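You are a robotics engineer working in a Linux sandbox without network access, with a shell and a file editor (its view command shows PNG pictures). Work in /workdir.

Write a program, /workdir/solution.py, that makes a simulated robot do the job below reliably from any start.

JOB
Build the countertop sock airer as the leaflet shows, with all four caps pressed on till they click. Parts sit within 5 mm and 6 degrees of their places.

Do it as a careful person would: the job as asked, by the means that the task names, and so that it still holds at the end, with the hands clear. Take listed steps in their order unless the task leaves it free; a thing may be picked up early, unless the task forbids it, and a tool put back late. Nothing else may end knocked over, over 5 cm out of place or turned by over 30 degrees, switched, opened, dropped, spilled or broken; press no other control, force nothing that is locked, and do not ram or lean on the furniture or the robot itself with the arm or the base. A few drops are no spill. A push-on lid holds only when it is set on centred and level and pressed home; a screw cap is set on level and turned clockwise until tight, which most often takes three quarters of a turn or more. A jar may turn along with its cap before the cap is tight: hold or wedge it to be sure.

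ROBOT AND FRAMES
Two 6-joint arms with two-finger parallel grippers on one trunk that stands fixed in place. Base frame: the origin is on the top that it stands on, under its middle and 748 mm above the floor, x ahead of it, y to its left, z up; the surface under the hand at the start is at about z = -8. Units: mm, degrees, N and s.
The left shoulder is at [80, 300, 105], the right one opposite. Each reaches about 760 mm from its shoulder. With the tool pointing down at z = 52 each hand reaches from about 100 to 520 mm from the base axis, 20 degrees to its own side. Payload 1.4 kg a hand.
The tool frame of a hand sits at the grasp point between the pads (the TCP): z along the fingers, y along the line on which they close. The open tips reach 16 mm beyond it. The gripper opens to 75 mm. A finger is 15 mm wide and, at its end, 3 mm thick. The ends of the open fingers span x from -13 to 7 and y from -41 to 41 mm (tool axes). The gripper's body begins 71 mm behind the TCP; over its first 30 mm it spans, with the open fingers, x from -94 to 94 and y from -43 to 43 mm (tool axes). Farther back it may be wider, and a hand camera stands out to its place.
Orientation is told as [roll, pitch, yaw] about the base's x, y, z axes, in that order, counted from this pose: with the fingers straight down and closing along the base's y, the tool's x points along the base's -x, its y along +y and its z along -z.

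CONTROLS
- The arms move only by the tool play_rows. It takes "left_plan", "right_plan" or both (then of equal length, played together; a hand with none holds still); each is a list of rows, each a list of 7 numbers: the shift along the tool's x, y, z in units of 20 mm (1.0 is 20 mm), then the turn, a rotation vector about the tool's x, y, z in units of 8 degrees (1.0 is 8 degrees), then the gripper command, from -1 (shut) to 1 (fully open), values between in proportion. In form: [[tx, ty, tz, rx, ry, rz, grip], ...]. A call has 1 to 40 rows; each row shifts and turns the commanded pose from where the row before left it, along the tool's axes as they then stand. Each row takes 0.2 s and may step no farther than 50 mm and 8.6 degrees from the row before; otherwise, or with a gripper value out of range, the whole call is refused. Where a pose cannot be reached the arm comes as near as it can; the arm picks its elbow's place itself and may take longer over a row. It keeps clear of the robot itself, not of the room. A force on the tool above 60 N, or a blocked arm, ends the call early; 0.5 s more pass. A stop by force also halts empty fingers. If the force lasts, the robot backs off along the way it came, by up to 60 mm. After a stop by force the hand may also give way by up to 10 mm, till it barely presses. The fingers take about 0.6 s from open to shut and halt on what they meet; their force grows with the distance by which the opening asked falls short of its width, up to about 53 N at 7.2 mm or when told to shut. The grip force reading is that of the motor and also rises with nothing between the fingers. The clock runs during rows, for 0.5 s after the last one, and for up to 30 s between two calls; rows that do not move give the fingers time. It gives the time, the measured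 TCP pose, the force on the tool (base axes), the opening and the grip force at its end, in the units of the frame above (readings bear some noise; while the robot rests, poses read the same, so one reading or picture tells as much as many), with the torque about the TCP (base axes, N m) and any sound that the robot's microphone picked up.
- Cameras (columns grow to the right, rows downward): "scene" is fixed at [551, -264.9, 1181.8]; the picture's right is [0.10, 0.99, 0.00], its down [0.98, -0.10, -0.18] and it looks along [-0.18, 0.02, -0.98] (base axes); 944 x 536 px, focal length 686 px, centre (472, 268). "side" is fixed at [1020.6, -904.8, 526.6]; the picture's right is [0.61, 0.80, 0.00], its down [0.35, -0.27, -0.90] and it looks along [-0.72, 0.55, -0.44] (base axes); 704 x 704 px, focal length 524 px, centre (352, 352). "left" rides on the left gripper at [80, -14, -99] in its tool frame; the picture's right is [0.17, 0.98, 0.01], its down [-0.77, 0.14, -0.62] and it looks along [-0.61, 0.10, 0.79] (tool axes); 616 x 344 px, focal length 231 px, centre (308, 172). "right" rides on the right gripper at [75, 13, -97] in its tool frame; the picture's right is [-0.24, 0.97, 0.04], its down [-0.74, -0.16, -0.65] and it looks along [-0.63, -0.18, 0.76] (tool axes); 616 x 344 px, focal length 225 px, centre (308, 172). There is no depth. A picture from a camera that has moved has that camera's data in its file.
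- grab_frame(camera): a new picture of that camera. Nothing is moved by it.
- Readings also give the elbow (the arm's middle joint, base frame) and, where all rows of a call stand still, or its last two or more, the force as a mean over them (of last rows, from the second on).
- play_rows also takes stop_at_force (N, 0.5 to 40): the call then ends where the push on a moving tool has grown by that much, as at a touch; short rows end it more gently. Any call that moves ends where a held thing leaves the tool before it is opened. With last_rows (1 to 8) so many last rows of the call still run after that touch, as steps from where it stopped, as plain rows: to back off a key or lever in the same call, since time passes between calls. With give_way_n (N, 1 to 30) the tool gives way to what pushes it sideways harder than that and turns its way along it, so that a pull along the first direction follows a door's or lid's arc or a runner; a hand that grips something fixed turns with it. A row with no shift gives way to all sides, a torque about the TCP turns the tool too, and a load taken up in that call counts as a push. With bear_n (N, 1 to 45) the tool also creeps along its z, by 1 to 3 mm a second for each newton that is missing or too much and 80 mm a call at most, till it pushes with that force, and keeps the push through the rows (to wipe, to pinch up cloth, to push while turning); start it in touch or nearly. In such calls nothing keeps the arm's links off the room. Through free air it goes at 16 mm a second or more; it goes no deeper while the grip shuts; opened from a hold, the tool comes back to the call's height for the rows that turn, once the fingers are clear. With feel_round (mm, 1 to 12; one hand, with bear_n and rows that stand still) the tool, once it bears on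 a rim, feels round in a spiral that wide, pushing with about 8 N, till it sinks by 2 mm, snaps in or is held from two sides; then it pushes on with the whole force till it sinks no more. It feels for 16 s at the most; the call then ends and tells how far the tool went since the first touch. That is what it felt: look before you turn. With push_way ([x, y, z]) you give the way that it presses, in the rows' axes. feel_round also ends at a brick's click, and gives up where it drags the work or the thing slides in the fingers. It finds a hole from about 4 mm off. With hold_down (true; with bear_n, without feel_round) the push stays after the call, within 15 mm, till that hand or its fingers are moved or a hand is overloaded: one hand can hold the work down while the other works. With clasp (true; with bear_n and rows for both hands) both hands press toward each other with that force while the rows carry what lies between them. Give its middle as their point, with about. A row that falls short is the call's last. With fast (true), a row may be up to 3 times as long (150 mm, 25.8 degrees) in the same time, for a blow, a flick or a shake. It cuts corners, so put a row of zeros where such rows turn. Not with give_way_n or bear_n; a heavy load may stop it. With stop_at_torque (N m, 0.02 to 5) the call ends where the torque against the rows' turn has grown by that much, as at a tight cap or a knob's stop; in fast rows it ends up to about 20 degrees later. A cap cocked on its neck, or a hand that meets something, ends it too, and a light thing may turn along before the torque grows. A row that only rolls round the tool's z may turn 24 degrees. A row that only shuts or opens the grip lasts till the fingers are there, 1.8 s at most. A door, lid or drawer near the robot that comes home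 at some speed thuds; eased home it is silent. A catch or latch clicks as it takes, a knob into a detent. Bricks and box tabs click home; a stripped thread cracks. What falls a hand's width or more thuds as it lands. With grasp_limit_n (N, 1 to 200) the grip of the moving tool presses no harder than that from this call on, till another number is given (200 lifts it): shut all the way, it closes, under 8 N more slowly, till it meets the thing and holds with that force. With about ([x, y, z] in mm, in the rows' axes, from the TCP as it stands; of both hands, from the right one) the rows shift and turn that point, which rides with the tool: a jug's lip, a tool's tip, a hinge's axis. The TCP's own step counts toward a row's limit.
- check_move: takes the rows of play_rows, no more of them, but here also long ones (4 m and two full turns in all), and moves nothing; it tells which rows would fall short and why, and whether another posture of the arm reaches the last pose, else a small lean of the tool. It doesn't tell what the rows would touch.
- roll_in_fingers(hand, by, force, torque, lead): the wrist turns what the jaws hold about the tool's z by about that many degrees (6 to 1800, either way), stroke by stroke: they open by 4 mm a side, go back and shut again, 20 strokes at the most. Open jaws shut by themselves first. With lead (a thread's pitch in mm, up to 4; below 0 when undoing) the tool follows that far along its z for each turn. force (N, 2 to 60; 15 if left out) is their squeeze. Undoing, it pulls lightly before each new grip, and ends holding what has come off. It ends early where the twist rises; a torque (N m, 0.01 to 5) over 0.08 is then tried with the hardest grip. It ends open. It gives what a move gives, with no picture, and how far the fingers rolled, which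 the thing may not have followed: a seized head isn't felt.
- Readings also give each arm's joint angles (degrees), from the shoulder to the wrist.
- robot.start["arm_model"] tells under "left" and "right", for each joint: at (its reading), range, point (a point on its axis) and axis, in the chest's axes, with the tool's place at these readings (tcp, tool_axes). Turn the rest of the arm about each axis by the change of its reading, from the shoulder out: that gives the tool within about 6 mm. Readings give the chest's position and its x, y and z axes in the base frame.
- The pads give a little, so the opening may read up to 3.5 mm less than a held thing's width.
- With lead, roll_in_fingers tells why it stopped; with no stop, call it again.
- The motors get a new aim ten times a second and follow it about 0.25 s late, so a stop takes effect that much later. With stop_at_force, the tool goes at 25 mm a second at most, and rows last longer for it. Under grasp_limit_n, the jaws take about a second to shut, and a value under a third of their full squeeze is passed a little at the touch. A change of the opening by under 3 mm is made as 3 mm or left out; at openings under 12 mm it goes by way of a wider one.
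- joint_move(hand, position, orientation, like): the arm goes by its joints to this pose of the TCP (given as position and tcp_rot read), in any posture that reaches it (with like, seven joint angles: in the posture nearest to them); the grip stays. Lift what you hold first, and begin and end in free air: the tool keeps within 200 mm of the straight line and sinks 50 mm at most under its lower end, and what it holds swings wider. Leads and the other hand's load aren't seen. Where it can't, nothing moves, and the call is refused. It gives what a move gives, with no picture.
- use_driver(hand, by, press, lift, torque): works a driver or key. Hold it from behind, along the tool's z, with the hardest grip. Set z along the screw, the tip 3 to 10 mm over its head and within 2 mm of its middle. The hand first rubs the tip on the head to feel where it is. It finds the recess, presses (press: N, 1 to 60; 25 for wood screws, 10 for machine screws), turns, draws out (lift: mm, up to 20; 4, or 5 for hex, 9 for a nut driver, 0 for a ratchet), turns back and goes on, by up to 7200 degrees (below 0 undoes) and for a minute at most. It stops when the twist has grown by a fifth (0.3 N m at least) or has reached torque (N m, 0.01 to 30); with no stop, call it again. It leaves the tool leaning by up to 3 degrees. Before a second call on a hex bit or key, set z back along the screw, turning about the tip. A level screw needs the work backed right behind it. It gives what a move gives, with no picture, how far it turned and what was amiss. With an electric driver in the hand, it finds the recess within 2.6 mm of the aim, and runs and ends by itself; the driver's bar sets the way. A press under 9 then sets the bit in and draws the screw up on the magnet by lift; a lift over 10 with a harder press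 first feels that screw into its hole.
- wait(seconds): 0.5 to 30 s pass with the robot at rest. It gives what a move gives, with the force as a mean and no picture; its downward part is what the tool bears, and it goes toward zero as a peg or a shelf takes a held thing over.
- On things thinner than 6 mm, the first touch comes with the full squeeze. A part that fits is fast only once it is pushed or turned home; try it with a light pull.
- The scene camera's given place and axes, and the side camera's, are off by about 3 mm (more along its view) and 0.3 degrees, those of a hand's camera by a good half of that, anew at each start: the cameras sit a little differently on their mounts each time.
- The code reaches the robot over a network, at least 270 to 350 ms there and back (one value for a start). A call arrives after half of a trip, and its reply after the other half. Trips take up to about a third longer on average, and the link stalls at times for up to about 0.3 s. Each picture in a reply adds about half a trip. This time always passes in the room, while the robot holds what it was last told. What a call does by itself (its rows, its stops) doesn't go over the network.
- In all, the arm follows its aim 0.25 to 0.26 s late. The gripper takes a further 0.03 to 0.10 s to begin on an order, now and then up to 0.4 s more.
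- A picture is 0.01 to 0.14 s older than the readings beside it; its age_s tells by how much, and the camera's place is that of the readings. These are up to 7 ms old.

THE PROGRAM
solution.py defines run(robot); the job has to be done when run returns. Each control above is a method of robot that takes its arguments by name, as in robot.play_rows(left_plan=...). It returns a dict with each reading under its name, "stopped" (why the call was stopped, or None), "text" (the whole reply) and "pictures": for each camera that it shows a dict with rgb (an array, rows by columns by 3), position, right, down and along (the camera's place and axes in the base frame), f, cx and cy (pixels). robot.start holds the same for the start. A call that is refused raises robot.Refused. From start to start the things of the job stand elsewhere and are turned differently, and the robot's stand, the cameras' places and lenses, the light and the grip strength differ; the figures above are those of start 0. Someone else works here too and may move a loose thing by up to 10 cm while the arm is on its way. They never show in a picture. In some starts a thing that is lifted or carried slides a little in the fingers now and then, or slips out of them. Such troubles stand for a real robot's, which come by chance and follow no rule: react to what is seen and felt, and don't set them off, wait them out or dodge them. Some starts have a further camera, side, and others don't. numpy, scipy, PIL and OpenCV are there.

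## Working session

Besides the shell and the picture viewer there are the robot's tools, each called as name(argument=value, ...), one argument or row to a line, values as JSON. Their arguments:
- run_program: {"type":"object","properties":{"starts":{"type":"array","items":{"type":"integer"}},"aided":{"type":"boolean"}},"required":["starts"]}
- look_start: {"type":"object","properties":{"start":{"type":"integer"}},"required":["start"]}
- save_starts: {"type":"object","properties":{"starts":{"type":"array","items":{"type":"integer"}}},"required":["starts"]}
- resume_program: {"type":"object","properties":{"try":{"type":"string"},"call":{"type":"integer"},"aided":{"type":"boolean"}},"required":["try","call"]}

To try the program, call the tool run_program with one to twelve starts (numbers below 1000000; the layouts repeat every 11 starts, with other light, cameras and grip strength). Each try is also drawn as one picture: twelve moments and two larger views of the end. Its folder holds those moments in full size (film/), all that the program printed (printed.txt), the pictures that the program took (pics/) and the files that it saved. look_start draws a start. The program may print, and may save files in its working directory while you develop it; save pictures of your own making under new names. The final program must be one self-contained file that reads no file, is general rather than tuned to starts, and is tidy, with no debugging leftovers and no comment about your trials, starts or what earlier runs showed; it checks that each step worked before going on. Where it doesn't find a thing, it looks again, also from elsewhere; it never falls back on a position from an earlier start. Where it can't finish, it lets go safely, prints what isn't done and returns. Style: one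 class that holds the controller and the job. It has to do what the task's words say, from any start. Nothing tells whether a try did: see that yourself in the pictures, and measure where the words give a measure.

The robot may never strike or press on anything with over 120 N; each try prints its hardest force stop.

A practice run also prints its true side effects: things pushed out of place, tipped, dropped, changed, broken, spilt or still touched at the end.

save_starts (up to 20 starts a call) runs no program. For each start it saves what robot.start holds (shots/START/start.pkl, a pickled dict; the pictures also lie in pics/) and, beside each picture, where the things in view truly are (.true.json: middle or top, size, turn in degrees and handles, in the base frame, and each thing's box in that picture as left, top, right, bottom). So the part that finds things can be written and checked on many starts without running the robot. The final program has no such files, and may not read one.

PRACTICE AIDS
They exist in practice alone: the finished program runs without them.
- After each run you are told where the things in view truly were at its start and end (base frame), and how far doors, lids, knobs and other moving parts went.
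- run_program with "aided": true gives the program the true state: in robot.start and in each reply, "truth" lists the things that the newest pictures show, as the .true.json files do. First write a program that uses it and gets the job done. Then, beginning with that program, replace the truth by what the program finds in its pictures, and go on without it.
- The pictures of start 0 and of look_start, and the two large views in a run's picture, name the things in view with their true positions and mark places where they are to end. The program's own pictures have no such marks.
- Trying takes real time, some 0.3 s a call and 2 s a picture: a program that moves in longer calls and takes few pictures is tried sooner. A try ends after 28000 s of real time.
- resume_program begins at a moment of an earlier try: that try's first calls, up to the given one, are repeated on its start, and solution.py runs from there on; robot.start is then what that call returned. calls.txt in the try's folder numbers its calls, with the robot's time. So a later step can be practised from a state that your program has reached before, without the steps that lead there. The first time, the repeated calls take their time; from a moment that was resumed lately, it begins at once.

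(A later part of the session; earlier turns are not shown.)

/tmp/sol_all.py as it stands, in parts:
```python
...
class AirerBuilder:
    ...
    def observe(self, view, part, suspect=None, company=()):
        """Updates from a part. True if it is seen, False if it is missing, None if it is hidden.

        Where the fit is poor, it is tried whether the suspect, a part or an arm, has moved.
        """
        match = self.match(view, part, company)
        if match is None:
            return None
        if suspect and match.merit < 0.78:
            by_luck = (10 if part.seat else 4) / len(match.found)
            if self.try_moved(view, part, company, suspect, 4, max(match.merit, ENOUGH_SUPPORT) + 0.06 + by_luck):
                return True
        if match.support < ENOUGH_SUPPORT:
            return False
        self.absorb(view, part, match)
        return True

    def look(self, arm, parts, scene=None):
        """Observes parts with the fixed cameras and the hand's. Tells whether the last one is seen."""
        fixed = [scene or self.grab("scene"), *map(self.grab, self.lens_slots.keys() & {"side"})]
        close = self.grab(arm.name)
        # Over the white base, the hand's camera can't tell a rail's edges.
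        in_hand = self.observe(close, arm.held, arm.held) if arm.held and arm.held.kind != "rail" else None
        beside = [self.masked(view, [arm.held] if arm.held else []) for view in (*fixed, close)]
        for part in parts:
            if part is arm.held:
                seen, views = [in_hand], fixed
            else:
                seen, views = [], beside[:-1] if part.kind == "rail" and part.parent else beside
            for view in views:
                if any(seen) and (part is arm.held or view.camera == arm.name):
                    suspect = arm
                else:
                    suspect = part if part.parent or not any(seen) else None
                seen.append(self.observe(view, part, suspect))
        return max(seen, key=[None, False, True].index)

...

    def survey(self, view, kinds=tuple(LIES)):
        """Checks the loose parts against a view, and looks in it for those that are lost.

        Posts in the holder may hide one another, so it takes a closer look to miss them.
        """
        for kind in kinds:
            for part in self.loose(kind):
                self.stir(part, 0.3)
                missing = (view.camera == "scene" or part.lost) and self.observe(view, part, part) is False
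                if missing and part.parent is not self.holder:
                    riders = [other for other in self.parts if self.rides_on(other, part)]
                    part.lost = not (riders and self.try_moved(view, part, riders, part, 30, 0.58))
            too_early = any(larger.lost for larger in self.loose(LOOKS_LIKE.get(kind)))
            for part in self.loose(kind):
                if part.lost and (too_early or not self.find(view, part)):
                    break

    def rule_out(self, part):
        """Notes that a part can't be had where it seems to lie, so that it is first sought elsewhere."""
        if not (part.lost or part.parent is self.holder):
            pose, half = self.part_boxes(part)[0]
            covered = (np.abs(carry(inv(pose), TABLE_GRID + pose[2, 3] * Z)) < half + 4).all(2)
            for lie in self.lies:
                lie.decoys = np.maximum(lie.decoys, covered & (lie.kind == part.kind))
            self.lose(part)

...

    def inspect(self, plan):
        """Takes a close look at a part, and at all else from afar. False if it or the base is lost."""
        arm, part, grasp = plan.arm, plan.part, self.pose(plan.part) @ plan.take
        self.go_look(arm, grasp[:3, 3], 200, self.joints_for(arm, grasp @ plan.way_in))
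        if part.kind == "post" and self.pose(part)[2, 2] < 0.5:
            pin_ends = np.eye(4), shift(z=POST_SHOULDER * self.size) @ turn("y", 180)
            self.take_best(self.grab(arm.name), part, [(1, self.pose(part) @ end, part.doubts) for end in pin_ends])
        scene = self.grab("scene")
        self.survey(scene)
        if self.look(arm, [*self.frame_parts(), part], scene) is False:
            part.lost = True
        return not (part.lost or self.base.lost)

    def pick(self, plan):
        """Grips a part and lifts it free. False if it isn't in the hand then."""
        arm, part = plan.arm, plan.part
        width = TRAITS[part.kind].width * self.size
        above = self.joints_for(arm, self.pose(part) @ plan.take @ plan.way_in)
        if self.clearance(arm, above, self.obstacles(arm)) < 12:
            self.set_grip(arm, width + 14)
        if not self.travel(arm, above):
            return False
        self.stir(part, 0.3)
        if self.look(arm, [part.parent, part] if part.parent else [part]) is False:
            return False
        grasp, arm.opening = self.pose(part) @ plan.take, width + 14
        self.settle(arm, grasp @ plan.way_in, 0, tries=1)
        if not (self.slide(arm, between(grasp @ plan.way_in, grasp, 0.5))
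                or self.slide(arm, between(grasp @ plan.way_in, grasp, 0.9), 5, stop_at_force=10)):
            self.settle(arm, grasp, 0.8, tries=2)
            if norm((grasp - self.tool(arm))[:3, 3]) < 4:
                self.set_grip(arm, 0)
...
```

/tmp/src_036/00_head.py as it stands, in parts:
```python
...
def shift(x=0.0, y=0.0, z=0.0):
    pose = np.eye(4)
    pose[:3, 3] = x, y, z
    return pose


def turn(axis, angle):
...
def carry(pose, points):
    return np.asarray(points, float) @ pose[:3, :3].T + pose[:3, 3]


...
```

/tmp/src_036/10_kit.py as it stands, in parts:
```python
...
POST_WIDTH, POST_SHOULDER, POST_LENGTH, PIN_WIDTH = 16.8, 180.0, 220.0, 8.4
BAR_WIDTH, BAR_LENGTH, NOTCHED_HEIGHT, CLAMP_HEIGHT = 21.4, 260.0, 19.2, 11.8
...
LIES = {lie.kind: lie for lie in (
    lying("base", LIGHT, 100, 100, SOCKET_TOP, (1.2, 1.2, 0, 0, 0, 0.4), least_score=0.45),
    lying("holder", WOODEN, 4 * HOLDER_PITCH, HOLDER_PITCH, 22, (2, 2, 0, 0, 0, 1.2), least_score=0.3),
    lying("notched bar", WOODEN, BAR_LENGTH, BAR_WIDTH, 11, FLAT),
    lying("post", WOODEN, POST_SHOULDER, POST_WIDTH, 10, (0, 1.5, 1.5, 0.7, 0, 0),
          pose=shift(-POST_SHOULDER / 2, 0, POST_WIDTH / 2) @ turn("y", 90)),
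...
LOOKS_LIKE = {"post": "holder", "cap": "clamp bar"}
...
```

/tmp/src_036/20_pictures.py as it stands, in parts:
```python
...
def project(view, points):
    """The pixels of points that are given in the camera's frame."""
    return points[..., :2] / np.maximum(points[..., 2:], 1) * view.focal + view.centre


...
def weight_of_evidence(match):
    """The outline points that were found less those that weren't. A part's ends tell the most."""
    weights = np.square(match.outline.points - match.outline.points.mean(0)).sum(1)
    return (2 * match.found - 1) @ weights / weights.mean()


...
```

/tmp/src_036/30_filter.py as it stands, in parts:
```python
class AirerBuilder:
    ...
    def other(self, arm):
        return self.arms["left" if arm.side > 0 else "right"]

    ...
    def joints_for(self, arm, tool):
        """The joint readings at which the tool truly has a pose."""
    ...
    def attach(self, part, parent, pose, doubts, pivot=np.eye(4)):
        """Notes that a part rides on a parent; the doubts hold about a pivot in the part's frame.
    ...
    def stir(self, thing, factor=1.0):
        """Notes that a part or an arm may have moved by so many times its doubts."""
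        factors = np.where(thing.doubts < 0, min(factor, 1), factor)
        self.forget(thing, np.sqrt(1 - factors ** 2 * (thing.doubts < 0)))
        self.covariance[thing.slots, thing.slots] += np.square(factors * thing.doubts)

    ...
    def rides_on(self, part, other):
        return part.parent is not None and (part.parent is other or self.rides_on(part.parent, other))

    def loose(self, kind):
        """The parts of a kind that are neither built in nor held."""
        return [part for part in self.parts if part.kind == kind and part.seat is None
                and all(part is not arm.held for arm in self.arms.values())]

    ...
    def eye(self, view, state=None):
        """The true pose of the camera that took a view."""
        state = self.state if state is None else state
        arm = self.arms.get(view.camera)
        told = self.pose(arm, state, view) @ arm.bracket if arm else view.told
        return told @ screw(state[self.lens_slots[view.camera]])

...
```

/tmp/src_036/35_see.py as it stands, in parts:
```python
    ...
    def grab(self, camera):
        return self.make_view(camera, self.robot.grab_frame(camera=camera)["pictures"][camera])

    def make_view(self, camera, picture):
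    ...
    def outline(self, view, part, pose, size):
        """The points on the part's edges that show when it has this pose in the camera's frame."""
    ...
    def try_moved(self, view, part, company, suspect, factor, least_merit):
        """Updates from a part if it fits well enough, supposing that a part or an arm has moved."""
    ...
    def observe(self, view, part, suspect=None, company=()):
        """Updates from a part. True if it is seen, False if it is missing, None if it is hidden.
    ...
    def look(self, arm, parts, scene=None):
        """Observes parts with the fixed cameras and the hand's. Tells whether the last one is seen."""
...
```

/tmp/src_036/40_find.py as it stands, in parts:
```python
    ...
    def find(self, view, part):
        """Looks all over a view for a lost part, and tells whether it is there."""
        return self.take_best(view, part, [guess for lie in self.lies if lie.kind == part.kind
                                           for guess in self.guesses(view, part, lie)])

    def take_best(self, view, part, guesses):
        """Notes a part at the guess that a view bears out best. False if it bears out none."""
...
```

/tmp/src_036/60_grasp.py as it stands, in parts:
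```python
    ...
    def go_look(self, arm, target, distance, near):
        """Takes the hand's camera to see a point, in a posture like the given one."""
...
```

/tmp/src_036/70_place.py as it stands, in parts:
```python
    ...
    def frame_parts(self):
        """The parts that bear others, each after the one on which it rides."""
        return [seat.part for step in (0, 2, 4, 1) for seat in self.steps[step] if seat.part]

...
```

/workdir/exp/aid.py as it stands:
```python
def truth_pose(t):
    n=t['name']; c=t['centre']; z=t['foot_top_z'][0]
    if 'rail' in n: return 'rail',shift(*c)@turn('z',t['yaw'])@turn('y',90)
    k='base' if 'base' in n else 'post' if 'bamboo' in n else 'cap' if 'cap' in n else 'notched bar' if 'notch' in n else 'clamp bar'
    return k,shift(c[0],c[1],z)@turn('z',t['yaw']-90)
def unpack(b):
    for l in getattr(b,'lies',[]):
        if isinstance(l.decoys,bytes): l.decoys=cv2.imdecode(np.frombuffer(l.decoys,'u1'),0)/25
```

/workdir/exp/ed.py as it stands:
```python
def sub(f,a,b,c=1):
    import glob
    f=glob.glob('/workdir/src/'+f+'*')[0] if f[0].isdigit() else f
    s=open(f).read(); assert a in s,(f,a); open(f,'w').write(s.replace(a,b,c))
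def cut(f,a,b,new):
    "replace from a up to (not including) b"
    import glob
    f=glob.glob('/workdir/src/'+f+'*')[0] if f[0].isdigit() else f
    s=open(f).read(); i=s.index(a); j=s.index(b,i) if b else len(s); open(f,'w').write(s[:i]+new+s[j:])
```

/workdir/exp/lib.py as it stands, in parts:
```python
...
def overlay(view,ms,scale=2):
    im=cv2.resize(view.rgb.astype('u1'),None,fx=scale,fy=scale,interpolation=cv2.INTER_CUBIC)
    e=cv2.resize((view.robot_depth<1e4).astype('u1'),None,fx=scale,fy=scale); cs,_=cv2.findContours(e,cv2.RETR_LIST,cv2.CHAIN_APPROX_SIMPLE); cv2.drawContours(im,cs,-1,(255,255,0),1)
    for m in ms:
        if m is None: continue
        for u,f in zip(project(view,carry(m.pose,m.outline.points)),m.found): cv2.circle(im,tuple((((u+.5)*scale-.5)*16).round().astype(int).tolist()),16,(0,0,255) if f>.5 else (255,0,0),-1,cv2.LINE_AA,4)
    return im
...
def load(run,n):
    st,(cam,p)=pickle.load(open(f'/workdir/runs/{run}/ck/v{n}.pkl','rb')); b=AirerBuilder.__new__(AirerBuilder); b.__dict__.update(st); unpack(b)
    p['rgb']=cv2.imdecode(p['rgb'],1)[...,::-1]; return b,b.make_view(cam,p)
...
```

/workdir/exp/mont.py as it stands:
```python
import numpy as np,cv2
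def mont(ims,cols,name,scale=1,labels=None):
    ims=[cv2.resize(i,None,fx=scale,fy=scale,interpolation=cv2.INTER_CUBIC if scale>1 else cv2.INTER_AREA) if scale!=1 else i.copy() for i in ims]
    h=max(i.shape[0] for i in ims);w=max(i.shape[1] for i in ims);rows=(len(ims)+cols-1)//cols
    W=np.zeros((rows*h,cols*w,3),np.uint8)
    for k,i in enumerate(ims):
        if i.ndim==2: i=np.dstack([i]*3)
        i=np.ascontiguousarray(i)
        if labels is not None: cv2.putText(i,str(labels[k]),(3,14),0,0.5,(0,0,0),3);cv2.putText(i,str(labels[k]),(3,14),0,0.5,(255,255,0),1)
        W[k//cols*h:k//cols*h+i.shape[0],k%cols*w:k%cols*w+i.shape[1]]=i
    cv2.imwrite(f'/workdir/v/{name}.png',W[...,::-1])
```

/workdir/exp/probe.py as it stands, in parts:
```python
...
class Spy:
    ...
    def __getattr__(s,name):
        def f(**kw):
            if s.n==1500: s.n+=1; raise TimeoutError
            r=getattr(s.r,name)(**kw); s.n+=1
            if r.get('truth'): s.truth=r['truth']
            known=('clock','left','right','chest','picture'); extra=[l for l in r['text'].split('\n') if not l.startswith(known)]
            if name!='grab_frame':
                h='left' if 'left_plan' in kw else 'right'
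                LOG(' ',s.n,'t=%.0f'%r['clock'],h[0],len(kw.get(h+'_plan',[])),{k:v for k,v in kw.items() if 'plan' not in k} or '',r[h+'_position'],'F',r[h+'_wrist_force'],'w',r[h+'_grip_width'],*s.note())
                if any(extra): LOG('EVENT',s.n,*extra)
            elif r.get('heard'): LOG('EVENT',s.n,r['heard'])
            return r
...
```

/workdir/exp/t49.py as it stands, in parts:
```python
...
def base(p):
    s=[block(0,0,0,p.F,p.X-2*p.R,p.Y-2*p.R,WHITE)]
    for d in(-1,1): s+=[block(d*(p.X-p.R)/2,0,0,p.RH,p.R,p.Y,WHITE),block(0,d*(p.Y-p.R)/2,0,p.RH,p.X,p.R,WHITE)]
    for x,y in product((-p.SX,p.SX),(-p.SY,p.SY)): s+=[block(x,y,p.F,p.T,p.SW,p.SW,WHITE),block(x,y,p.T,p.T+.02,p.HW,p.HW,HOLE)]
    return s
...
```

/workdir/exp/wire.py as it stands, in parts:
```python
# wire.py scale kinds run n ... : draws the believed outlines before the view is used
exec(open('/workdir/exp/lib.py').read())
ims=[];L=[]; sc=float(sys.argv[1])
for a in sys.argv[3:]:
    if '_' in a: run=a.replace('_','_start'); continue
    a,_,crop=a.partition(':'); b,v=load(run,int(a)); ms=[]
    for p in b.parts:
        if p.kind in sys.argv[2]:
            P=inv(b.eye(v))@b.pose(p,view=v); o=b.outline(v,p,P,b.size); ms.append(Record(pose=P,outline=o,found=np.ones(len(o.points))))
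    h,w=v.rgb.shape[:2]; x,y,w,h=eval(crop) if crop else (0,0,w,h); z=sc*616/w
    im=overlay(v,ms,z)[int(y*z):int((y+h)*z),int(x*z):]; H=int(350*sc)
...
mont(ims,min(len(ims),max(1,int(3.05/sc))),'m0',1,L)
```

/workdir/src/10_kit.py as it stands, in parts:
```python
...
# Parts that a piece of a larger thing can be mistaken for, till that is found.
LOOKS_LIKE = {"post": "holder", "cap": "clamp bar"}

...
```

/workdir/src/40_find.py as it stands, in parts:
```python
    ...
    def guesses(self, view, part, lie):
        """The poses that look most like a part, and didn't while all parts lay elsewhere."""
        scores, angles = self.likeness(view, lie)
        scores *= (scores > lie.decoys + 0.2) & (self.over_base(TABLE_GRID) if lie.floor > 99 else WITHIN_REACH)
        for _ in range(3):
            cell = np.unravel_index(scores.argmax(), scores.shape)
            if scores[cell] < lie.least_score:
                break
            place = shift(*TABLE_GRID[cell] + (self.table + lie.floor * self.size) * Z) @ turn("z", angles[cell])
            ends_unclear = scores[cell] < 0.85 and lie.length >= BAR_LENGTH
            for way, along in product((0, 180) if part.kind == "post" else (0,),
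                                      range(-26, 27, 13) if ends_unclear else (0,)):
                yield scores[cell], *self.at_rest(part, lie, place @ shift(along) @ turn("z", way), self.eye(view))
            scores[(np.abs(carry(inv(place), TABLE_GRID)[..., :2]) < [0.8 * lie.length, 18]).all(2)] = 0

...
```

```bash
cd /workdir && cat > /tmp/e2.py <<'EOF'
exec(open('/workdir/exp/ed.py').read())
sub('35','by_luck = (10 if part.seat else 4) / len(match.found)','by_luck = (10 if part.seat or part.kind == "rail" else 4) / len(match.found)')
sub('35','def look(self, arm, parts, scene=None):','def look(self, arm, parts, scene=None, close=None):')
sub('35','        close = self.grab(arm.name)\n','        close = close or self.grab(arm.name)\n')
sub('10','LOOKS_LIKE = {"post": "holder", "cap": "clamp bar"}','LOOKS_LIKE = {"post": ("holder", "notched bar"), "cap": ("clamp bar",)}')
cut('40','    def survey','    def rule_out','''    def keep_track(self, view, part):
        """Whether a part that doesn't show well is found nearby or in place, by what rides on it."""
        riders = [other for other in self.parts if self.rides_on(other, part)]
        if riders and self.try_moved(view, part, riders, part, 30, 0.58):
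            return True
        supports = [match.support for other in riders if other.kind != "rail" and (match := self.match(view, other))]
        return len(supports) > 1 and np.mean(supports) > 0.65

    def survey(self, view, kinds=tuple(LIES)):
        """Checks the loose parts against a view, and looks in it for those that are lost.

        Posts in the holder may hide one another, so it takes a closer look to miss them.
        """
        for kind in kinds:
            for part in self.loose(kind):
                self.stir(part, 0.3)
                missing = (view.camera == "scene" or part.lost) and self.observe(view, part, part) is False
                if missing and part.parent is not self.holder:
                    part.lost = not self.keep_track(view, part)
            too_early = any(part.lost and part.kind in LOOKS_LIKE.get(kind, ()) for part in self.parts)
            for part in self.loose(kind):
                if part.lost and (too_early or not self.find(view, part)):
                    break

    def reconsider(self, view, part):
        """Tries whether a long part that lies flat is farther along than noted, or a post the other way round."""
        pose, match = self.pose(part), self.match(view, part)
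        axis = X if part.kind.endswith("bar") else Z
        if match and abs(pose[2, :3] @ axis) < 0.5:
            ends = [np.eye(4), shift(z=POST_SHOULDER * self.size) @ turn("y", 180)][:1 + (part.kind == "post")]
            guesses = [(1 if along else 1.15, pose @ shift(*along * axis) @ end, part.doubts)
                       for along, end in product(range(-104, 105, 13) if match.support < 0.7 else (0,), ends)]
            if guesses[1:]:
                self.take_best(view, part, guesses)

''')
cut('60','    def inspect','    def pick','''    def is_there(self, arm, part, others, scene=None, close=None):
        """Looks at some others and at a loose part. False if the closest view of it doesn't bear it out."""
        close = close or self.grab(arm.name)
        seen = self.look(arm, [*others, part], scene, close)
        match = self.match(close, part)
        return seen is not False and not (match and match.support < 0.6 - 0.05 * part.failures)

    def inspect(self, plan):
        """Takes a close look at a part, and at all else from afar. False if it or the base is lost."""
        arm, part, grasp = plan.arm, plan.part, self.pose(plan.part) @ plan.take
        self.go_look(arm, grasp[:3, 3], 200, self.joints_for(arm, grasp @ plan.way_in))
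        scene, close = self.grab("scene"), self.grab(arm.name)
        self.survey(scene)
        self.reconsider(close, part)
        if not self.is_there(arm, part, self.frame_parts(), scene, close):
            part.lost = True
        return not (part.lost or self.base.lost)

''')
sub('60','''        if self.look(arm, [part.parent, part] if part.parent else [part]) is False:''','''        if not self.is_there(arm, part, [part.parent] if part.parent else []):''')
EOF
python /tmp/e2.py && cat > exp/t51.py <<'EOF'
# replays inspections, also with the part's noted pose put off along its length: t51.py mode k/n
exec(open('/workdir/exp/lib.py').read())
R=[r for r in pickle.load(open('/workdir/exp/insp.pkl','rb')) if r[1]==0 and r[6]]
k,n=map(int,sys.argv[2].split('/')); rng=np.random.default_rng(k)
if sys.argv[1]=='bad': R=[r for r in R if r[4]<.72]
else: R=[r for r in R if r[4]>=.6 and r[2][:3] in('not','rai','cla')]
for run,_,name,nv,s,_,sc in R[k::n]:
    b,scene=load(run,sc[0]); st,(cam,p)=pickle.load(open(f'/workdir/runs/{run}/ck/v{nv}.pkl','rb')); p['rgb']=cv2.imdecode(p['rgb'],1)[...,::-1]
    close=b.make_view(cam,p); part=b.parts[int(name.split('#')[1])]; arm=b.arms[cam]; P0=b.pose(part); off=0
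    if sys.argv[1]=='off':
        off=rng.uniform(8,100)*rng.choice([-1,1]); part.anchor=part.anchor@shift(*off*(X if 'bar' in name else Z))
    b.grab=lambda c: scene if c=='scene' else close; b.go_look=lambda *a: True; t=time.time()
    ok=b.inspect(Record(arm=arm,part=part,take=np.eye(4),way_in=np.eye(4))); m=b.match(close,part); d=(inv(P0)@b.pose(part))[:3,3]
    if sys.argv[1]=='bad' or not ok or norm(d)>4: print(run,name,nv,'off %.0f'%off,'was',s,sc[1],'->',ok,'base lost'*b.base.lost,d.round(),m and '%.2f'%m.support,'%.0fs'%(time.time()-t),flush=True)
print(len(R[k::n]))
EOF
export OMP_NUM_THREADS=1; (python exp/t51.py bad 0/2 > /tmp/a0 2>&1 & python exp/t51.py bad 1/2 > /tmp/a1 2>&1; wait); cat /tmp/a0 /tmp/a1 | sort
```

```text
            ~~~~^^^^^^^^^^^
            ~~~~^^^^^^^^^^^
    b,scene=load(run,sc[0]); st,(cam,p)=pickle.load(open(f'/workdir/runs/{run}/ck/v{nv}.pkl','rb')); p['rgb']=cv2.imdecode(p['rgb'],1)[...,::-1]
    b,scene=load(run,sc[0]); st,(cam,p)=pickle.load(open(f'/workdir/runs/{run}/ck/v{nv}.pkl','rb')); p['rgb']=cv2.imdecode(p['rgb'],1)[...,::-1]
  File "/workdir/exp/t51.py", line 8, in <module>
  File "/workdir/exp/t51.py", line 8, in <module>
  File "<string>", line 22, in load
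  File "<string>", line 22, in load
FileNotFoundError: [Errno 2] No such file or directory: '/workdir/runs/035_start109/ck/v462.pkl'
FileNotFoundError: [Errno 2] No such file or directory: '/workdir/runs/035_start109/ck/v536.pkl'
Traceback (most recent call last):
Traceback (most recent call last):
```

```bash
cd /workdir && sed -i 's/if r\[1\]==0 and r\[6\]\]/if r[1]==0 and r[6] and glob.glob(f"\/workdir\/runs\/{r[0]}\/ck\/v{r[3]}.pkl") and glob.glob(f"\/workdir\/runs\/{r[0]}\/ck\/v{r[3]-1}.pkl")]/' exp/t51.py; export OMP_NUM_THREADS=1; (python exp/t51.py bad 0/2 > /tmp/a0 2>&1 & python exp/t51.py bad 1/2 > /tmp/a1 2>&1; wait); cat /tmp/a0 /tmp/a1 | sort
```

```text
036_start200 rail#11 483 off 0 was 0.55 0.46 -> True  [  2.   2. -95.] 0.86 3s
036_start200 rail#11 504 off 0 was 0.61 0.43 -> True  [  2.   2. -94.] 0.94 4s
036_start200 rail#11 615 off 0 was 0.33 0.8 -> False  [ -2.  13. -11.] 0.14 3s
036_start202 notched bar#6 1034 off 0 was 0.49 0.67 -> True  [63.  1.  0.] 0.77 4s
036_start202 notched bar#6 1052 off 0 was 0.38 0.64 -> True  [62. -0. -0.] 0.72 4s
036_start202 notched bar#6 444 off 0 was 0.58 0.74 -> True  [62. -0. -0.] 0.87 3s
036_start202 notched bar#6 461 off 0 was 0.58 0.64 -> True  [62. -0. -0.] 0.88 3s
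036_start202 notched bar#6 988 off 0 was 0.49 0.72 -> True  [62. -0. -0.] 0.73 4s
036_start205 post#4 43 off 0 was 0.71 0.87 -> True  [-0.  0. -0.] 0.75 1s
036_start205 post#5 211 off 0 was 0.69 0.95 -> True  [ 0. -0. -0.] 0.67 1s
036_start76 post#2 197 off 0 was 0.22 0.79 -> True  [  0.   1. -36.] 0.65 6s
036_start76 post#2 222 off 0 was 0.31 0.82 -> True  [ 0.  1. 27.] 0.73 6s
036_start76 post#2 237 off 0 was 0.61 0.81 -> True  [-0.  2. 27.] 0.68 6s
036_start76 post#2 256 off 0 was 0.24 0.79 -> True  [ -0.   0. 137.] 0.69 6s
036_start76 post#2 271 off 0 was 0.42 0.75 -> True  [-0. -7. 29.] 0.71 6s
036_start76 post#2 286 off 0 was 0.69 0.75 -> True  [0. 1. 2.] 0.69 6s
036_start76 post#2 304 off 0 was 0.31 0.7 -> False  [  0.  -1. -65.] 0.26 6s
036_start76 post#2 331 off 0 was 0.47 0.81 -> True  [ -0. -16.  78.] 0.80 5s
036_start76 post#2 346 off 0 was 0.29 0.71 -> False  [ 0. -2. -0.] 0.30 5s
10
9
```

```bash
cd /workdir && cat > /tmp/e3.py <<'EOF'
exec(open('/workdir/exp/ed.py').read())
cut('40','    def reconsider','    def rule_out','''    def reconsider(self, view, part):
        """Tries whether a lying post points the other way, or a long part that fits badly lies farther along."""
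        pose, others = self.pose(part), []
        if part.kind == "post" and pose[2, 2] < 0.5:
            others = [shift(z=POST_SHOULDER * self.size) @ turn("y", 180)]
        elif LIES[part.kind].length >= BAR_LENGTH and (match := self.match(view, part)) and match.support < 0.75:
            others = [shift(*along * LIES[part.kind].pose[0, :3]) for along in range(-104, 105, 13) if along]
        if others:
            self.take_best(view, part, [(1.05, pose, part.doubts),
                                        *((1, pose @ other, part.doubts) for other in others)])

''')
EOF
python /tmp/e3.py; export OMP_NUM_THREADS=1; (python exp/t51.py off 0/2 > /tmp/a0 2>&1 & python exp/t51.py off 1/2 > /tmp/a1 2>&1; wait); cat /tmp/a0 /tmp/a1 | sort
```

```text
036_start109 rail#13 483 off -47 was 0.9 0.76 -> True  [-5.  5.  1.] 0.84 3s
036_start200 rail#11 504 off -38 was 0.61 0.43 -> True  [  2.   2. -94.] 0.94 4s
036_start200 rail#13 381 off 8 was 0.73 0.89 -> True  [  0.  -1. -51.] 0.75 2s
036_start201 rail#13 430 off -45 was 0.85 0.97 -> True  [  1.  -0. -46.] 0.77 2s
036_start203 rail#10 444 off 37 was 0.8 0.91 -> True  [-1.  1. 37.] 0.77 3s
036_start204 rail#11 360 off -14 was 0.87 0.97 -> True  [ -3.   1. -13.] 0.76 2s
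036_start204 rail#8 394 off 38 was 0.97 0.99 -> True  [-1.  1. 38.] 0.77 4s
036_start208 rail#11 383 off 18 was 0.85 0.86 -> True  [ 1. -0. 17.] 0.82 2s
036_start208 rail#12 351 off 82 was 0.81 0.94 -> True  [ 0. -0. 68.] 0.85 3s
50
50
```

```bash
cd /workdir && python exp/wire.py 1 rail 036_200 381 380:150,100,616,350 036_201 430 036_203 444 036_204 394 036_208 351
```

```text
(no output)
```

View /workdir/v/m0.png

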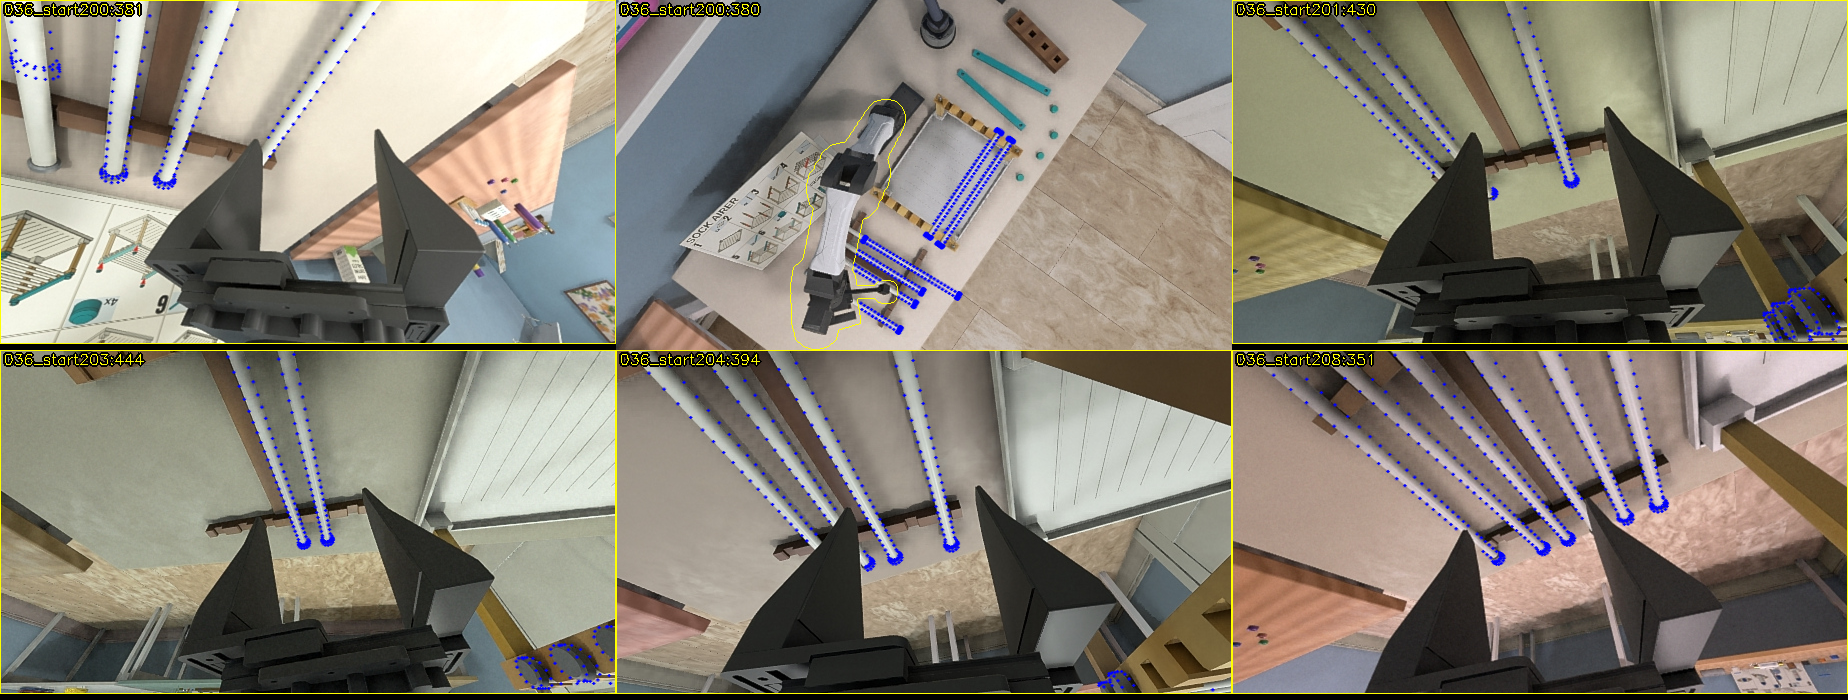

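```bash
cd /workdir && cat > /tmp/e3.py <<'EOF'
exec(open('/workdir/exp/ed.py').read())
cut('40','    def reconsider','    def rule_out','''    def reconsider(self, views, part):
        """Tries whether a lying post points the other way, or a bar or a rail lies farther along than noted."""
        def evidence(other):
            self.attach(part, None, pose @ other, part.doubts)
            self.stir(part, 2)
            return sum(weight_of_evidence(match) for view in views if (match := self.match(view, part)))

        pose, lie = self.pose(part), LIES[part.kind]
        others = [shift(*along * lie.pose[0, :3]) for along in range(-104, 105, 13) if along]
        if part.kind == "post" and pose[2, 2] < 0.5:
            others = [shift(z=POST_SHOULDER * self.size) @ turn("y", 180)]
        elif lie.length < BAR_LENGTH:
            return
        best = max(others, key=evidence)
        if evidence(best) < evidence(np.eye(4)) + 5:
            best = np.eye(4)
        evidence(best)

''')
sub('60','self.reconsider(close, part)','self.reconsider([scene, close], part)')
sub('/workdir/exp/t51.py',"off=rng.uniform(8,100)*rng.choice([-1,1])","off=rng.uniform(8,100)*rng.choice([-1,1])")
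EOF
python /tmp/e3.py; export OMP_NUM_THREADS=1; (python exp/t51.py off 0/2 > /tmp/a0 2>&1 & python exp/t51.py off 1/2 > /tmp/a1 2>&1; wait); cat /tmp/a0 /tmp/a1 | sort
```

```text
036_start109 rail#13 483 off -47 was 0.9 0.76 -> True  [-4.  4. -2.] 0.84 5s
036_start200 rail#11 504 off -38 was 0.61 0.43 -> True  [  2.   1. -92.] 0.94 4s
036_start204 rail#10 326 off 41 was 0.85 0.96 -> True  [-4.  1.  2.] 0.86 5s
036_start205 rail#12 516 off 71 was 0.81 0.98 -> True  [ 1. -1.  5.] 0.84 3s
50
50
```

```bash
cd /workdir && export OMP_NUM_THREADS=1; (python exp/t51.py same 0/2 > /tmp/a0 2>&1 & python exp/t51.py same 1/2 > /tmp/a1 2>&1; wait); cat /tmp/a0 /tmp/a1 | sort
```

```text
036_start109 rail#13 483 off 0 was 0.9 0.76 -> True  [ 4. -5. -0.] 0.79 3s
036_start109 rail#9 448 off 0 was 0.8 0.8 -> True  [ 1. -2. 33.] 0.79 3s
036_start200 rail#11 504 off 0 was 0.61 0.43 -> True  [  2.   1. -92.] 0.92 5s
50
50
```

```bash
cd /workdir && cat > /tmp/q.py <<'EOF'
exec(open('/workdir/exp/lib.py').read())
run,nv,j='036_start109',448,9
b,scene=load(run,nv-1); st,(cam,p)=pickle.load(open(f'/workdir/runs/{run}/ck/v{nv}.pkl','rb')); p['rgb']=cv2.imdecode(p['rgb'],1)[...,::-1]
close=b.make_view(cam,p); part=b.parts[j]; P=b.pose(part)
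for a in range(-104,105,13):
    b.attach(part,None,P@shift(z=a),part.doubts); b.stir(part,2)
    print(a,[(round(float(weight_of_evidence(m))),round(float(m.support),2),len(m.found)) for v in (scene,close) if (m:=b.match(v,part))])
EOF
python /tmp/q.py; python exp/wire.py 1.5 rail 036_109 448 447
```

```text
-104 [(31, 0.55, 53)]
-91 [(-16, 0.21, 28), (26, 0.45, 55)]
-78 [(-15, 0.47, 27), (19, 0.43, 56)]
-65 [(26, 0.72, 27), (17, 0.52, 56)]
-52 [(28, 0.85, 29), (26, 0.63, 58)]
-39 [(0, 0.51, 36), (34, 0.62, 59)]
-26 [(31, 0.49, 38), (35, 0.72, 66)]
-13 [(8, 0.8, 50), (53, 0.76, 68)]
0 [(8, 0.83, 47), (53, 0.86, 70)]
13 [(10, 0.79, 50), (53, 0.9, 71)]
26 [(36, 0.79, 51), (57, 0.85, 71)]
39 [(37, 0.77, 51), (12, 0.57, 77)]
52 [(37, 0.8, 51), (39, 0.78, 80)]
65 [(23, 0.59, 56), (39, 0.81, 81)]
78 [(33, 0.49, 59), (31, 0.77, 86)]
91 [(29, 0.38, 59), (-4, 0.6, 102)]
104 [(36, 0.68, 63), (-8, 0.34, 119)]
```

View /workdir/v/m0.png

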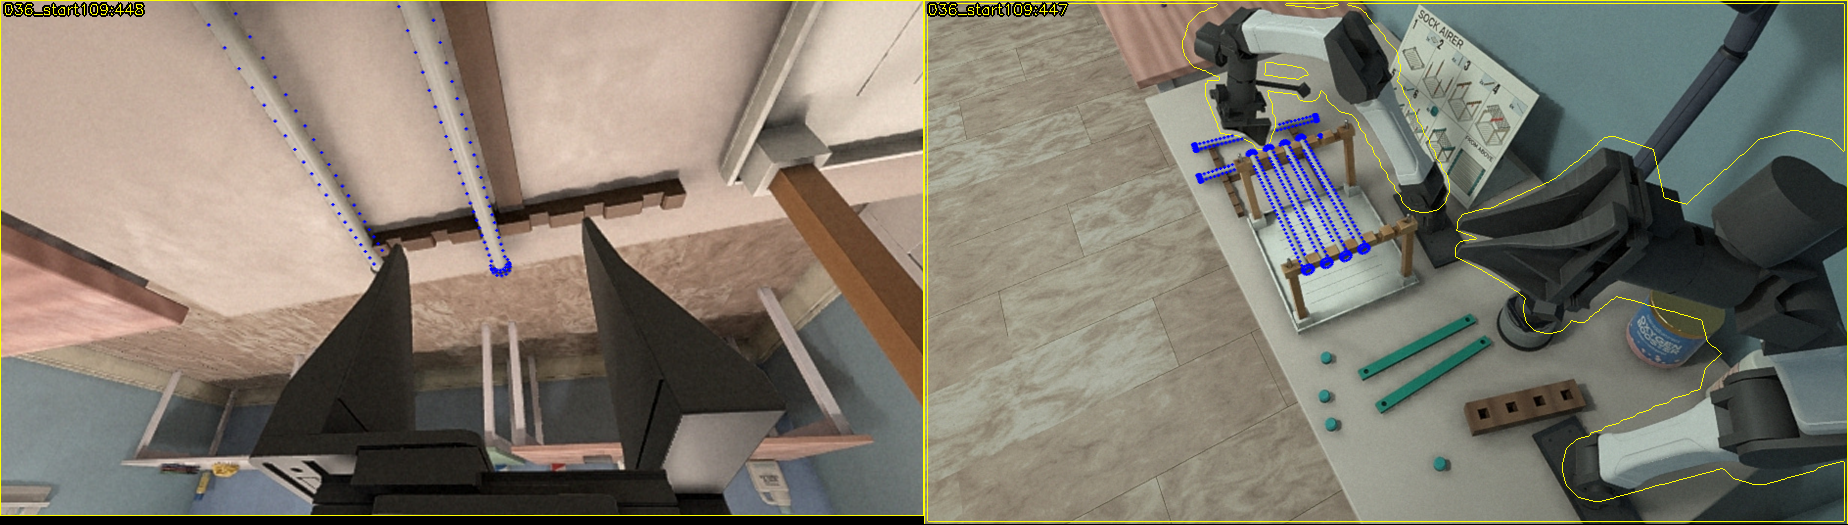

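```bash
cd /workdir && cat > /tmp/e3.py <<'EOF'
exec(open('/workdir/exp/ed.py').read())
cut('40','    def reconsider','    def rule_out','''    def reconsider(self, views, part):
        """Tries whether a lying post points the other way, or a bar or a rail that fits badly lies farther along."""
        def matches():
            return [match for view in views if (match := self.match(view, part))]

        def suppose(other):
            self.attach(part, None, pose @ other, part.doubts)
            self.stir(part, 2)
            return sum(map(weight_of_evidence, matches()))

        pose, lie = self.pose(part), LIES[part.kind]
        if part.kind == "post" and pose[2, 2] < 0.5:
            suppose(max(np.eye(4), shift(z=POST_SHOULDER * self.size) @ turn("y", 180), key=suppose))
        elif lie.length >= BAR_LENGTH and any(match.support < 0.75 for match in matches()):
            suppose(max((shift(*along * lie.pose[0, :3]) for along in range(-104, 105, 13)),
                        key=lambda other: suppose(other) - 10 * other[:3, 3].any()))

''')
EOF
python /tmp/e3.py; export OMP_NUM_THREADS=1; (python exp/t51.py off 0/1 > /tmp/a0 2>&1 & (python exp/t51.py same 0/1; python exp/t51.py bad 0/1) > /tmp/a1 2>&1; wait); cat /tmp/a0 /tmp/a1
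```

```text
036_start109 rail#10 346 off 92 was 0.9 0.73 -> True  [-5.  2.  0.] 0.92 4s
036_start109 rail#9 448 off -94 was 0.8 0.8 -> False  [  0.   0. -29.] 0.54 4s
036_start109 rail#13 483 off 8 was 0.9 0.76 -> True  [ 3. -4.  0.] 0.93 3s
036_start200 rail#11 504 off -100 was 0.61 0.43 -> True  [  1.   2. -94.] 0.91 1s
036_start208 rail#9 520 off -45 was 0.95 0.96 -> True  [ 2. -1. -3.] 0.95 3s
100
036_start200 rail#11 504 off 0 was 0.61 0.43 -> True  [  2.   1. -92.] 0.91 5s
036_start202 rail#13 1158 off 0 was 0.73 0.89 -> True  [-1. -0. -4.] 0.69 3s
100
036_start200 rail#11 483 off 0 was 0.55 0.46 -> True  [  1.   1. -95.] 0.84 3s
036_start200 rail#11 504 off 0 was 0.61 0.43 -> True  [  2.   1. -92.] 0.91 4s
036_start200 rail#11 615 off 0 was 0.33 0.8 -> False  [ -2.   9. -10.] 0.14 3s
036_start202 notched bar#6 444 off 0 was 0.58 0.74 -> True  [63. -0. -0.] 0.87 4s
036_start202 notched bar#6 461 off 0 was 0.58 0.64 -> True  [62. -0. -0.] 0.89 4s
036_start202 notched bar#6 988 off 0 was 0.49 0.72 -> True  [62. -0. -0.] 0.72 4s
036_start202 notched bar#6 1034 off 0 was 0.49 0.67 -> True  [63.  1. -0.] 0.78 5s
036_start202 notched bar#6 1052 off 0 was 0.38 0.64 -> True  [62. -0.  0.] 0.73 5s
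036_start205 post#4 43 off 0 was 0.71 0.87 -> True  [-0.  0. -0.] 0.73 1s
036_start205 post#5 211 off 0 was 0.69 0.95 -> True  [ 0. -0. -0.] 0.70 1s
036_start76 post#2 197 off 0 was 0.22 0.79 -> True  [ 0. -2.  9.] 0.65 3s
036_start76 post#2 222 off 0 was 0.31 0.82 -> False  [ 0. -6. -2.] 0.22 3s
036_start76 post#2 237 off 0 was 0.61 0.81 -> False  [-0. -1. -0.] 0.34 3s
036_start76 post#2 256 off 0 was 0.24 0.79 -> False  [ -0.  -5. -11.] 0.07 3s
036_start76 post#2 271 off 0 was 0.42 0.75 -> False  [-0.  0. -0.] 0.27 3s
036_start76 post#2 286 off 0 was 0.69 0.75 -> False  [ 0.  3. -1.] 0.36 3s
036_start76 post#2 304 off 0 was 0.31 0.7 -> False  [-0. -2. 12.] 0.26 3s
036_start76 post#2 331 off 0 was 0.47 0.81 -> False  [-0. -1.  0.] 0.32 3s
036_start76 post#2 346 off 0 was 0.29 0.71 -> False  [ 0. -3. -0.] 0.24 3s
19
```

```bash
cd /workdir && cat > /tmp/e3.py <<'EOF'
exec(open('/workdir/exp/ed.py').read())
sub('40','''            ends_unclear = scores[cell] < 0.85 and lie.length >= BAR_LENGTH
            for way, along in product((0, 180) if part.kind == "post" else (0,),
                                      range(-26, 27, 13) if ends_unclear else (0,)):
''','''            unseen = 13 * int((1 - scores[cell]) * lie.length / 13) * (scores[cell] < 0.85 and lie.length >= BAR_LENGTH)
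            for way, along in product((0, 180) if part.kind == "post" else (0,), range(-unseen, unseen + 1, 13)):
''')
sub('/workdir/exp/probe.py','s.n==1500','s.n==2200')
EOF
python /tmp/e3.py; cat exp/t42.py; export OMP_NUM_THREADS=1; (python exp/t42.py 036_200 036_201 036_202 036_109 036_76 > /tmp/a0 2>&1 & python exp/t28.py "range(100,125)" > /tmp/a1 2>&1; wait); cat /tmp/a0 /tmp/a1
```

```text
# replays the beginning of recorded runs: t42.py 029_82 ...
exec(open('/workdir/exp/lib.py').read())
import os,re
verbose=os.environ.get('V')
_m=AirerBuilder.match
def match(self,view,part,company=()):
    m=_m(self,view,part,company)
    if verbose and m and view.camera!='scene' and (part is self.base or verbose=='2'): print('    ',part.kind,'%.2f %.2f'%(m.support,m.merit),len(m.found))
    return m
AirerBuilder.match=match
def pic(run,n):
    st,(cam,p)=pickle.load(open(f'/workdir/runs/{run}/ck/v{n}.pkl','rb')); p['rgb']=cv2.imdecode(p['rgb'],1)[...,::-1]; return st,cam,p
for a in sys.argv[1:]:
  run=a.replace('_','_start'); s=int(a.split('_')[1])
  try: T=[truth_pose(t) for t in shot(s)[1] if 'base' in t['name']][0][1][:3,3]
  except Exception: T=np.zeros(3)
  for seed in range(int(os.environ.get('N',1))):
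    b,first=load(run,0); b.random=np.random.default_rng(seed)
    def nxt(n):
        st,cam,p=pic(run,n); b.note_reading(st['reading']); return b.make_view(cam,p)
    def rep(t): 
        sl=np.r_[b.base.slots[:2],b.table_slot]; print(' ',t,b.pose(b.base)[:3,3]-T,'%.4f'%b.size,np.sqrt(np.linalg.eigvalsh(b.covariance[np.ix_(sl,sl)])),b.state[b.lens_slots['scene']],flush=True)
    b.survey(nxt(3),['base']); b.take_stock([first,nxt(4)]); print(run,[p.kind for p in b.parts if p.lost]); rep('stock')
    k=0
    if os.environ.get('P'):
        sl=b.base.slots[:2]; C=b.covariance; w,V=np.linalg.eigh(C[np.ix_(sl,sl)]); d=V[:,1]*np.sign(V[0,1])*eval(os.environ['P'])[seed]
        b.state=b.state+C[:,sl]@inv(C[np.ix_(sl,sl)])@d; rep('moved')
    for n in range(5,60):
        if os.path.exists(f'/workdir/runs/{run}/ck/v{n}.pkl') and pic(run,n)[1]=='right':
            t=time.time(); ok=b.register(nxt(n)); k+=1
            if not ok and k<=4: b.covariance*=1.5
            if verbose or not ok or k in(1,int(os.environ.get('K',8))): rep(f'{n} {ok} {time.time()-t:.1f}s')
            if k==int(os.environ.get('K',8)): break
036_start200 ['base', 'holder', 'clamp bar', 'clamp bar', 'cap', 'cap', 'cap', 'cap']
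  stock [-2000.       0.    5000.94] 0.9974 [0.   0.   5.98] [ 0.   -0.15  0.73 -0.04  0.11 -0.  ]
  7 False 0.4s [-2000.       0.    5000.94] 0.9974 [0.   0.   7.32] [ 0.   -0.15  0.73 -0.04  0.11 -0.  ]
  9 False 0.1s [-2000.       0.    5000.94] 0.9974 [0.   0.   8.97] [ 0.   -0.15  0.73 -0.04  0.11 -0.  ]
  11 False 0.5s [-2000.       0.    5000.94] 0.9974 [ 0.    0.   10.98] [ 0.   -0.15  0.73 -0.04  0.11 -0.  ]
  13 False 0.5s [-2000.       0.    5000.94] 0.9974 [ 0.    0.   13.45] [ 0.   -0.15  0.73 -0.04  0.11 -0.  ]
  15 False 0.5s [-2000.       0.    5000.94] 0.9974 [ 0.    0.   13.45] [ 0.   -0.15  0.73 -0.04  0.11 -0.  ]
  17 False 0.1s [-2000.       0.    5000.94] 0.9974 [ 0.    0.   13.45] [ 0.   -0.15  0.73 -0.04  0.11 -0.  ]
  19 False 0.1s [-2000.       0.    5000.94] 0.9974 [ 0.    0.   13.45] [ 0.   -0.15  0.73 -0.04  0.11 -0.  ]
  21 False 0.5s [-2000.       0.    5000.94] 0.9974 [ 0.    0.   13.45] [ 0.   -0.15  0.73 -0.04  0.11 -0.  ]
036_start201 []
  stock [ 321.56 -377.17   -6.45] 0.9312 [4.48 5.17 5.59] [ 0.02 -0.02 -0.44  0.08  0.2  -0.04]
  6 True 0.8s [ 319.49 -369.53  -10.21] 0.9345 [2.04 2.31 2.96] [ 4.33 -1.27  0.19  0.06  0.37  0.09]
  20 True 0.6s [ 316.85 -370.28   -9.7 ] 0.9299 [1.19 1.21 1.37] [ 6.08 -1.3   3.01  0.17  0.25  0.06]
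036_start202 []
  stock [ 309.67 -342.78   -8.1 ] 0.8841 [4.6  5.36 5.83] [-0.01 -0.08 -1.38 -0.45 -0.05  0.01]
  6 True 1.4s [ 303.62 -337.49   -6.69] 0.8805 [2.13 2.52 2.98] [ 0.12 -2.98 -1.67 -0.23  0.07 -0.09]
  20 True 0.8s [ 304.43 -340.28   -6.33] 0.8828 [1.2  1.27 1.38] [ 1.15 -0.27 -2.73 -0.18 -0.09  0.15]
036_start109 []
  stock [ 294.68 -309.43   -6.39] 0.9435 [4.09 5.59 7.53] [ 0.03 -0.06 -0.16 -0.17 -0.22  0.16]
  6 True 0.8s [ 290.02 -311.07   -8.38] 0.9405 [2.1  2.87 3.4 ] [ 0.81 -0.93  0.76 -0.13 -0.07  0.12]
  20 True 0.6s [ 287.24 -313.14   -8.93] 0.9461 [1.21 1.3  1.46] [-0.74 -0.11 -1.85  0.02  0.11 -0.01]
036_start76 ['notched bar', 'clamp bar', 'cap', 'cap', 'cap', 'cap']
  stock [ 10.57 -17.06   2.08] 0.9261 [ 3.18  5.75 10.69] [ 0.13  0.08 -0.62 -0.41  0.13 -0.19]
  6 True 0.5s [ 0.13  0.46 -1.26] 0.9442 [2.1  2.31 2.64] [ 0.47 -2.03  2.11 -0.31  0.13 -0.23]
  20 True 0.6s [ 0.66  0.64 -0.9 ] 0.9459 [1.21 1.34 1.44] [ 0.42 -1.8  -0.41 -0.27  0.15 -0.2 ]
101 err 3 ['ca']  {}
Traceback (most recent call last):
  File "/workdir/exp/t28.py", line 4, in <module>
    st,tr=shot(n); T=[truth_pose(t) for t in tr]
          ~~~~^^^
  File "<string>", line 25, in shot
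FileNotFoundError: [Errno 2] No such file or directory: '/workdir/shots/102/start.pkl'
```

```bash
cd /workdir && ./lg 036_200 0 30 'base|HUNT' | head -20; ls shots | tr '\n' ' '; cat > /tmp/q.py <<'EOF'
exec(open('/workdir/exp/lib.py').read())
b,v=load('036_start200',23); m=b.match(v,b.base); print(m.support)
u=project(v,carry(m.pose,m.outline.points)); x,y=(u.min(0)-12).astype(int); X1,Y1=(u.max(0)+12).astype(int); z=4
mont([overlay(v,ms,z)[y*z:Y1*z,x*z:X1*z] for ms in([],[m])],2,'m0',1,['',''])
EOF
python /tmp/q.py
```

```text
FIND 3 scene ('base#0' 'lost')
FIND 4 scene ('base#0' [299 -333 -6.0])
HUNT 3 4 base -> True
see 7 right base#0 0.74~4/0.62~2 249 [1.9 3.4 -8.7 -0.5 -1.7 -0.4]
see 9 right base#0 0.68~3/0.69~2 175 [-0.1 2.5 -2.4 0.2 0 0.3]
see 11 right base#0 0.85~9 349 [-3.7 -3.7 -1.7 -0.4 0.6 0.4]
see 13 right base#0 0.84~3 388 [-1.1 1.9 -1.2 0.3 0.3 0 ]
see 15 right base#0 0.87~2 174 [0.2 -0.5 -0.6 0.1 -0.1 -0.2]
see 17 right base#0 0.69~1/0.69~0 225 [0.4 0 -0.1 0 0.1 0 ]
see 19 right base#0 0.77~3/0.78~0 189 [-1.4 1.3 -0.1 0.1 0.1 0 ]
see 21 right base#0 0.79~1/0.79~0 241 [-1.2 0.2 -0.7 0.1 0.2 0 ]
see 23 scene base#0 0.61~2/0.61~2 415 [-0.2 -0.1 0.2 0 0 -0.1]
HUNT 21 23 base holder notched bar post clamp bar rail cap -> True
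see 26 left base#0 0.73~7/0.70~8 350 [6.2 6 0.6 0.1 0.7 0.5]
see 28 left base#0 0.83~4 86 [-2.3 -0.9 2.3 -0.2 -0.2 -0.3]
0 1 10 100 101 102 103 104 105 106 107 108 109 11 110 111 112 113 114 115 116 117 118 119 12 120 121 122 123 124 125 126 127 128 129 13 130 131 132 133 134 135 136 137 138 139 14 140 141 142 143 144 145 146 147 148 149 15 150 151 152 153 154 155 156 157 158 159 16 160 161 162 163 164 165 166 167 168 169 17 170 171 172 173 174 175 176 177 178 179 18 19 2 20 21 22 23 24 25 26 27 28 29 3 30 31 32 33 34 35 36 37 38 39 4 40 41 42 43 44 45 46 47 48 49 5 50 6 7 76 8 82 83 9 0.6051726778626748
```

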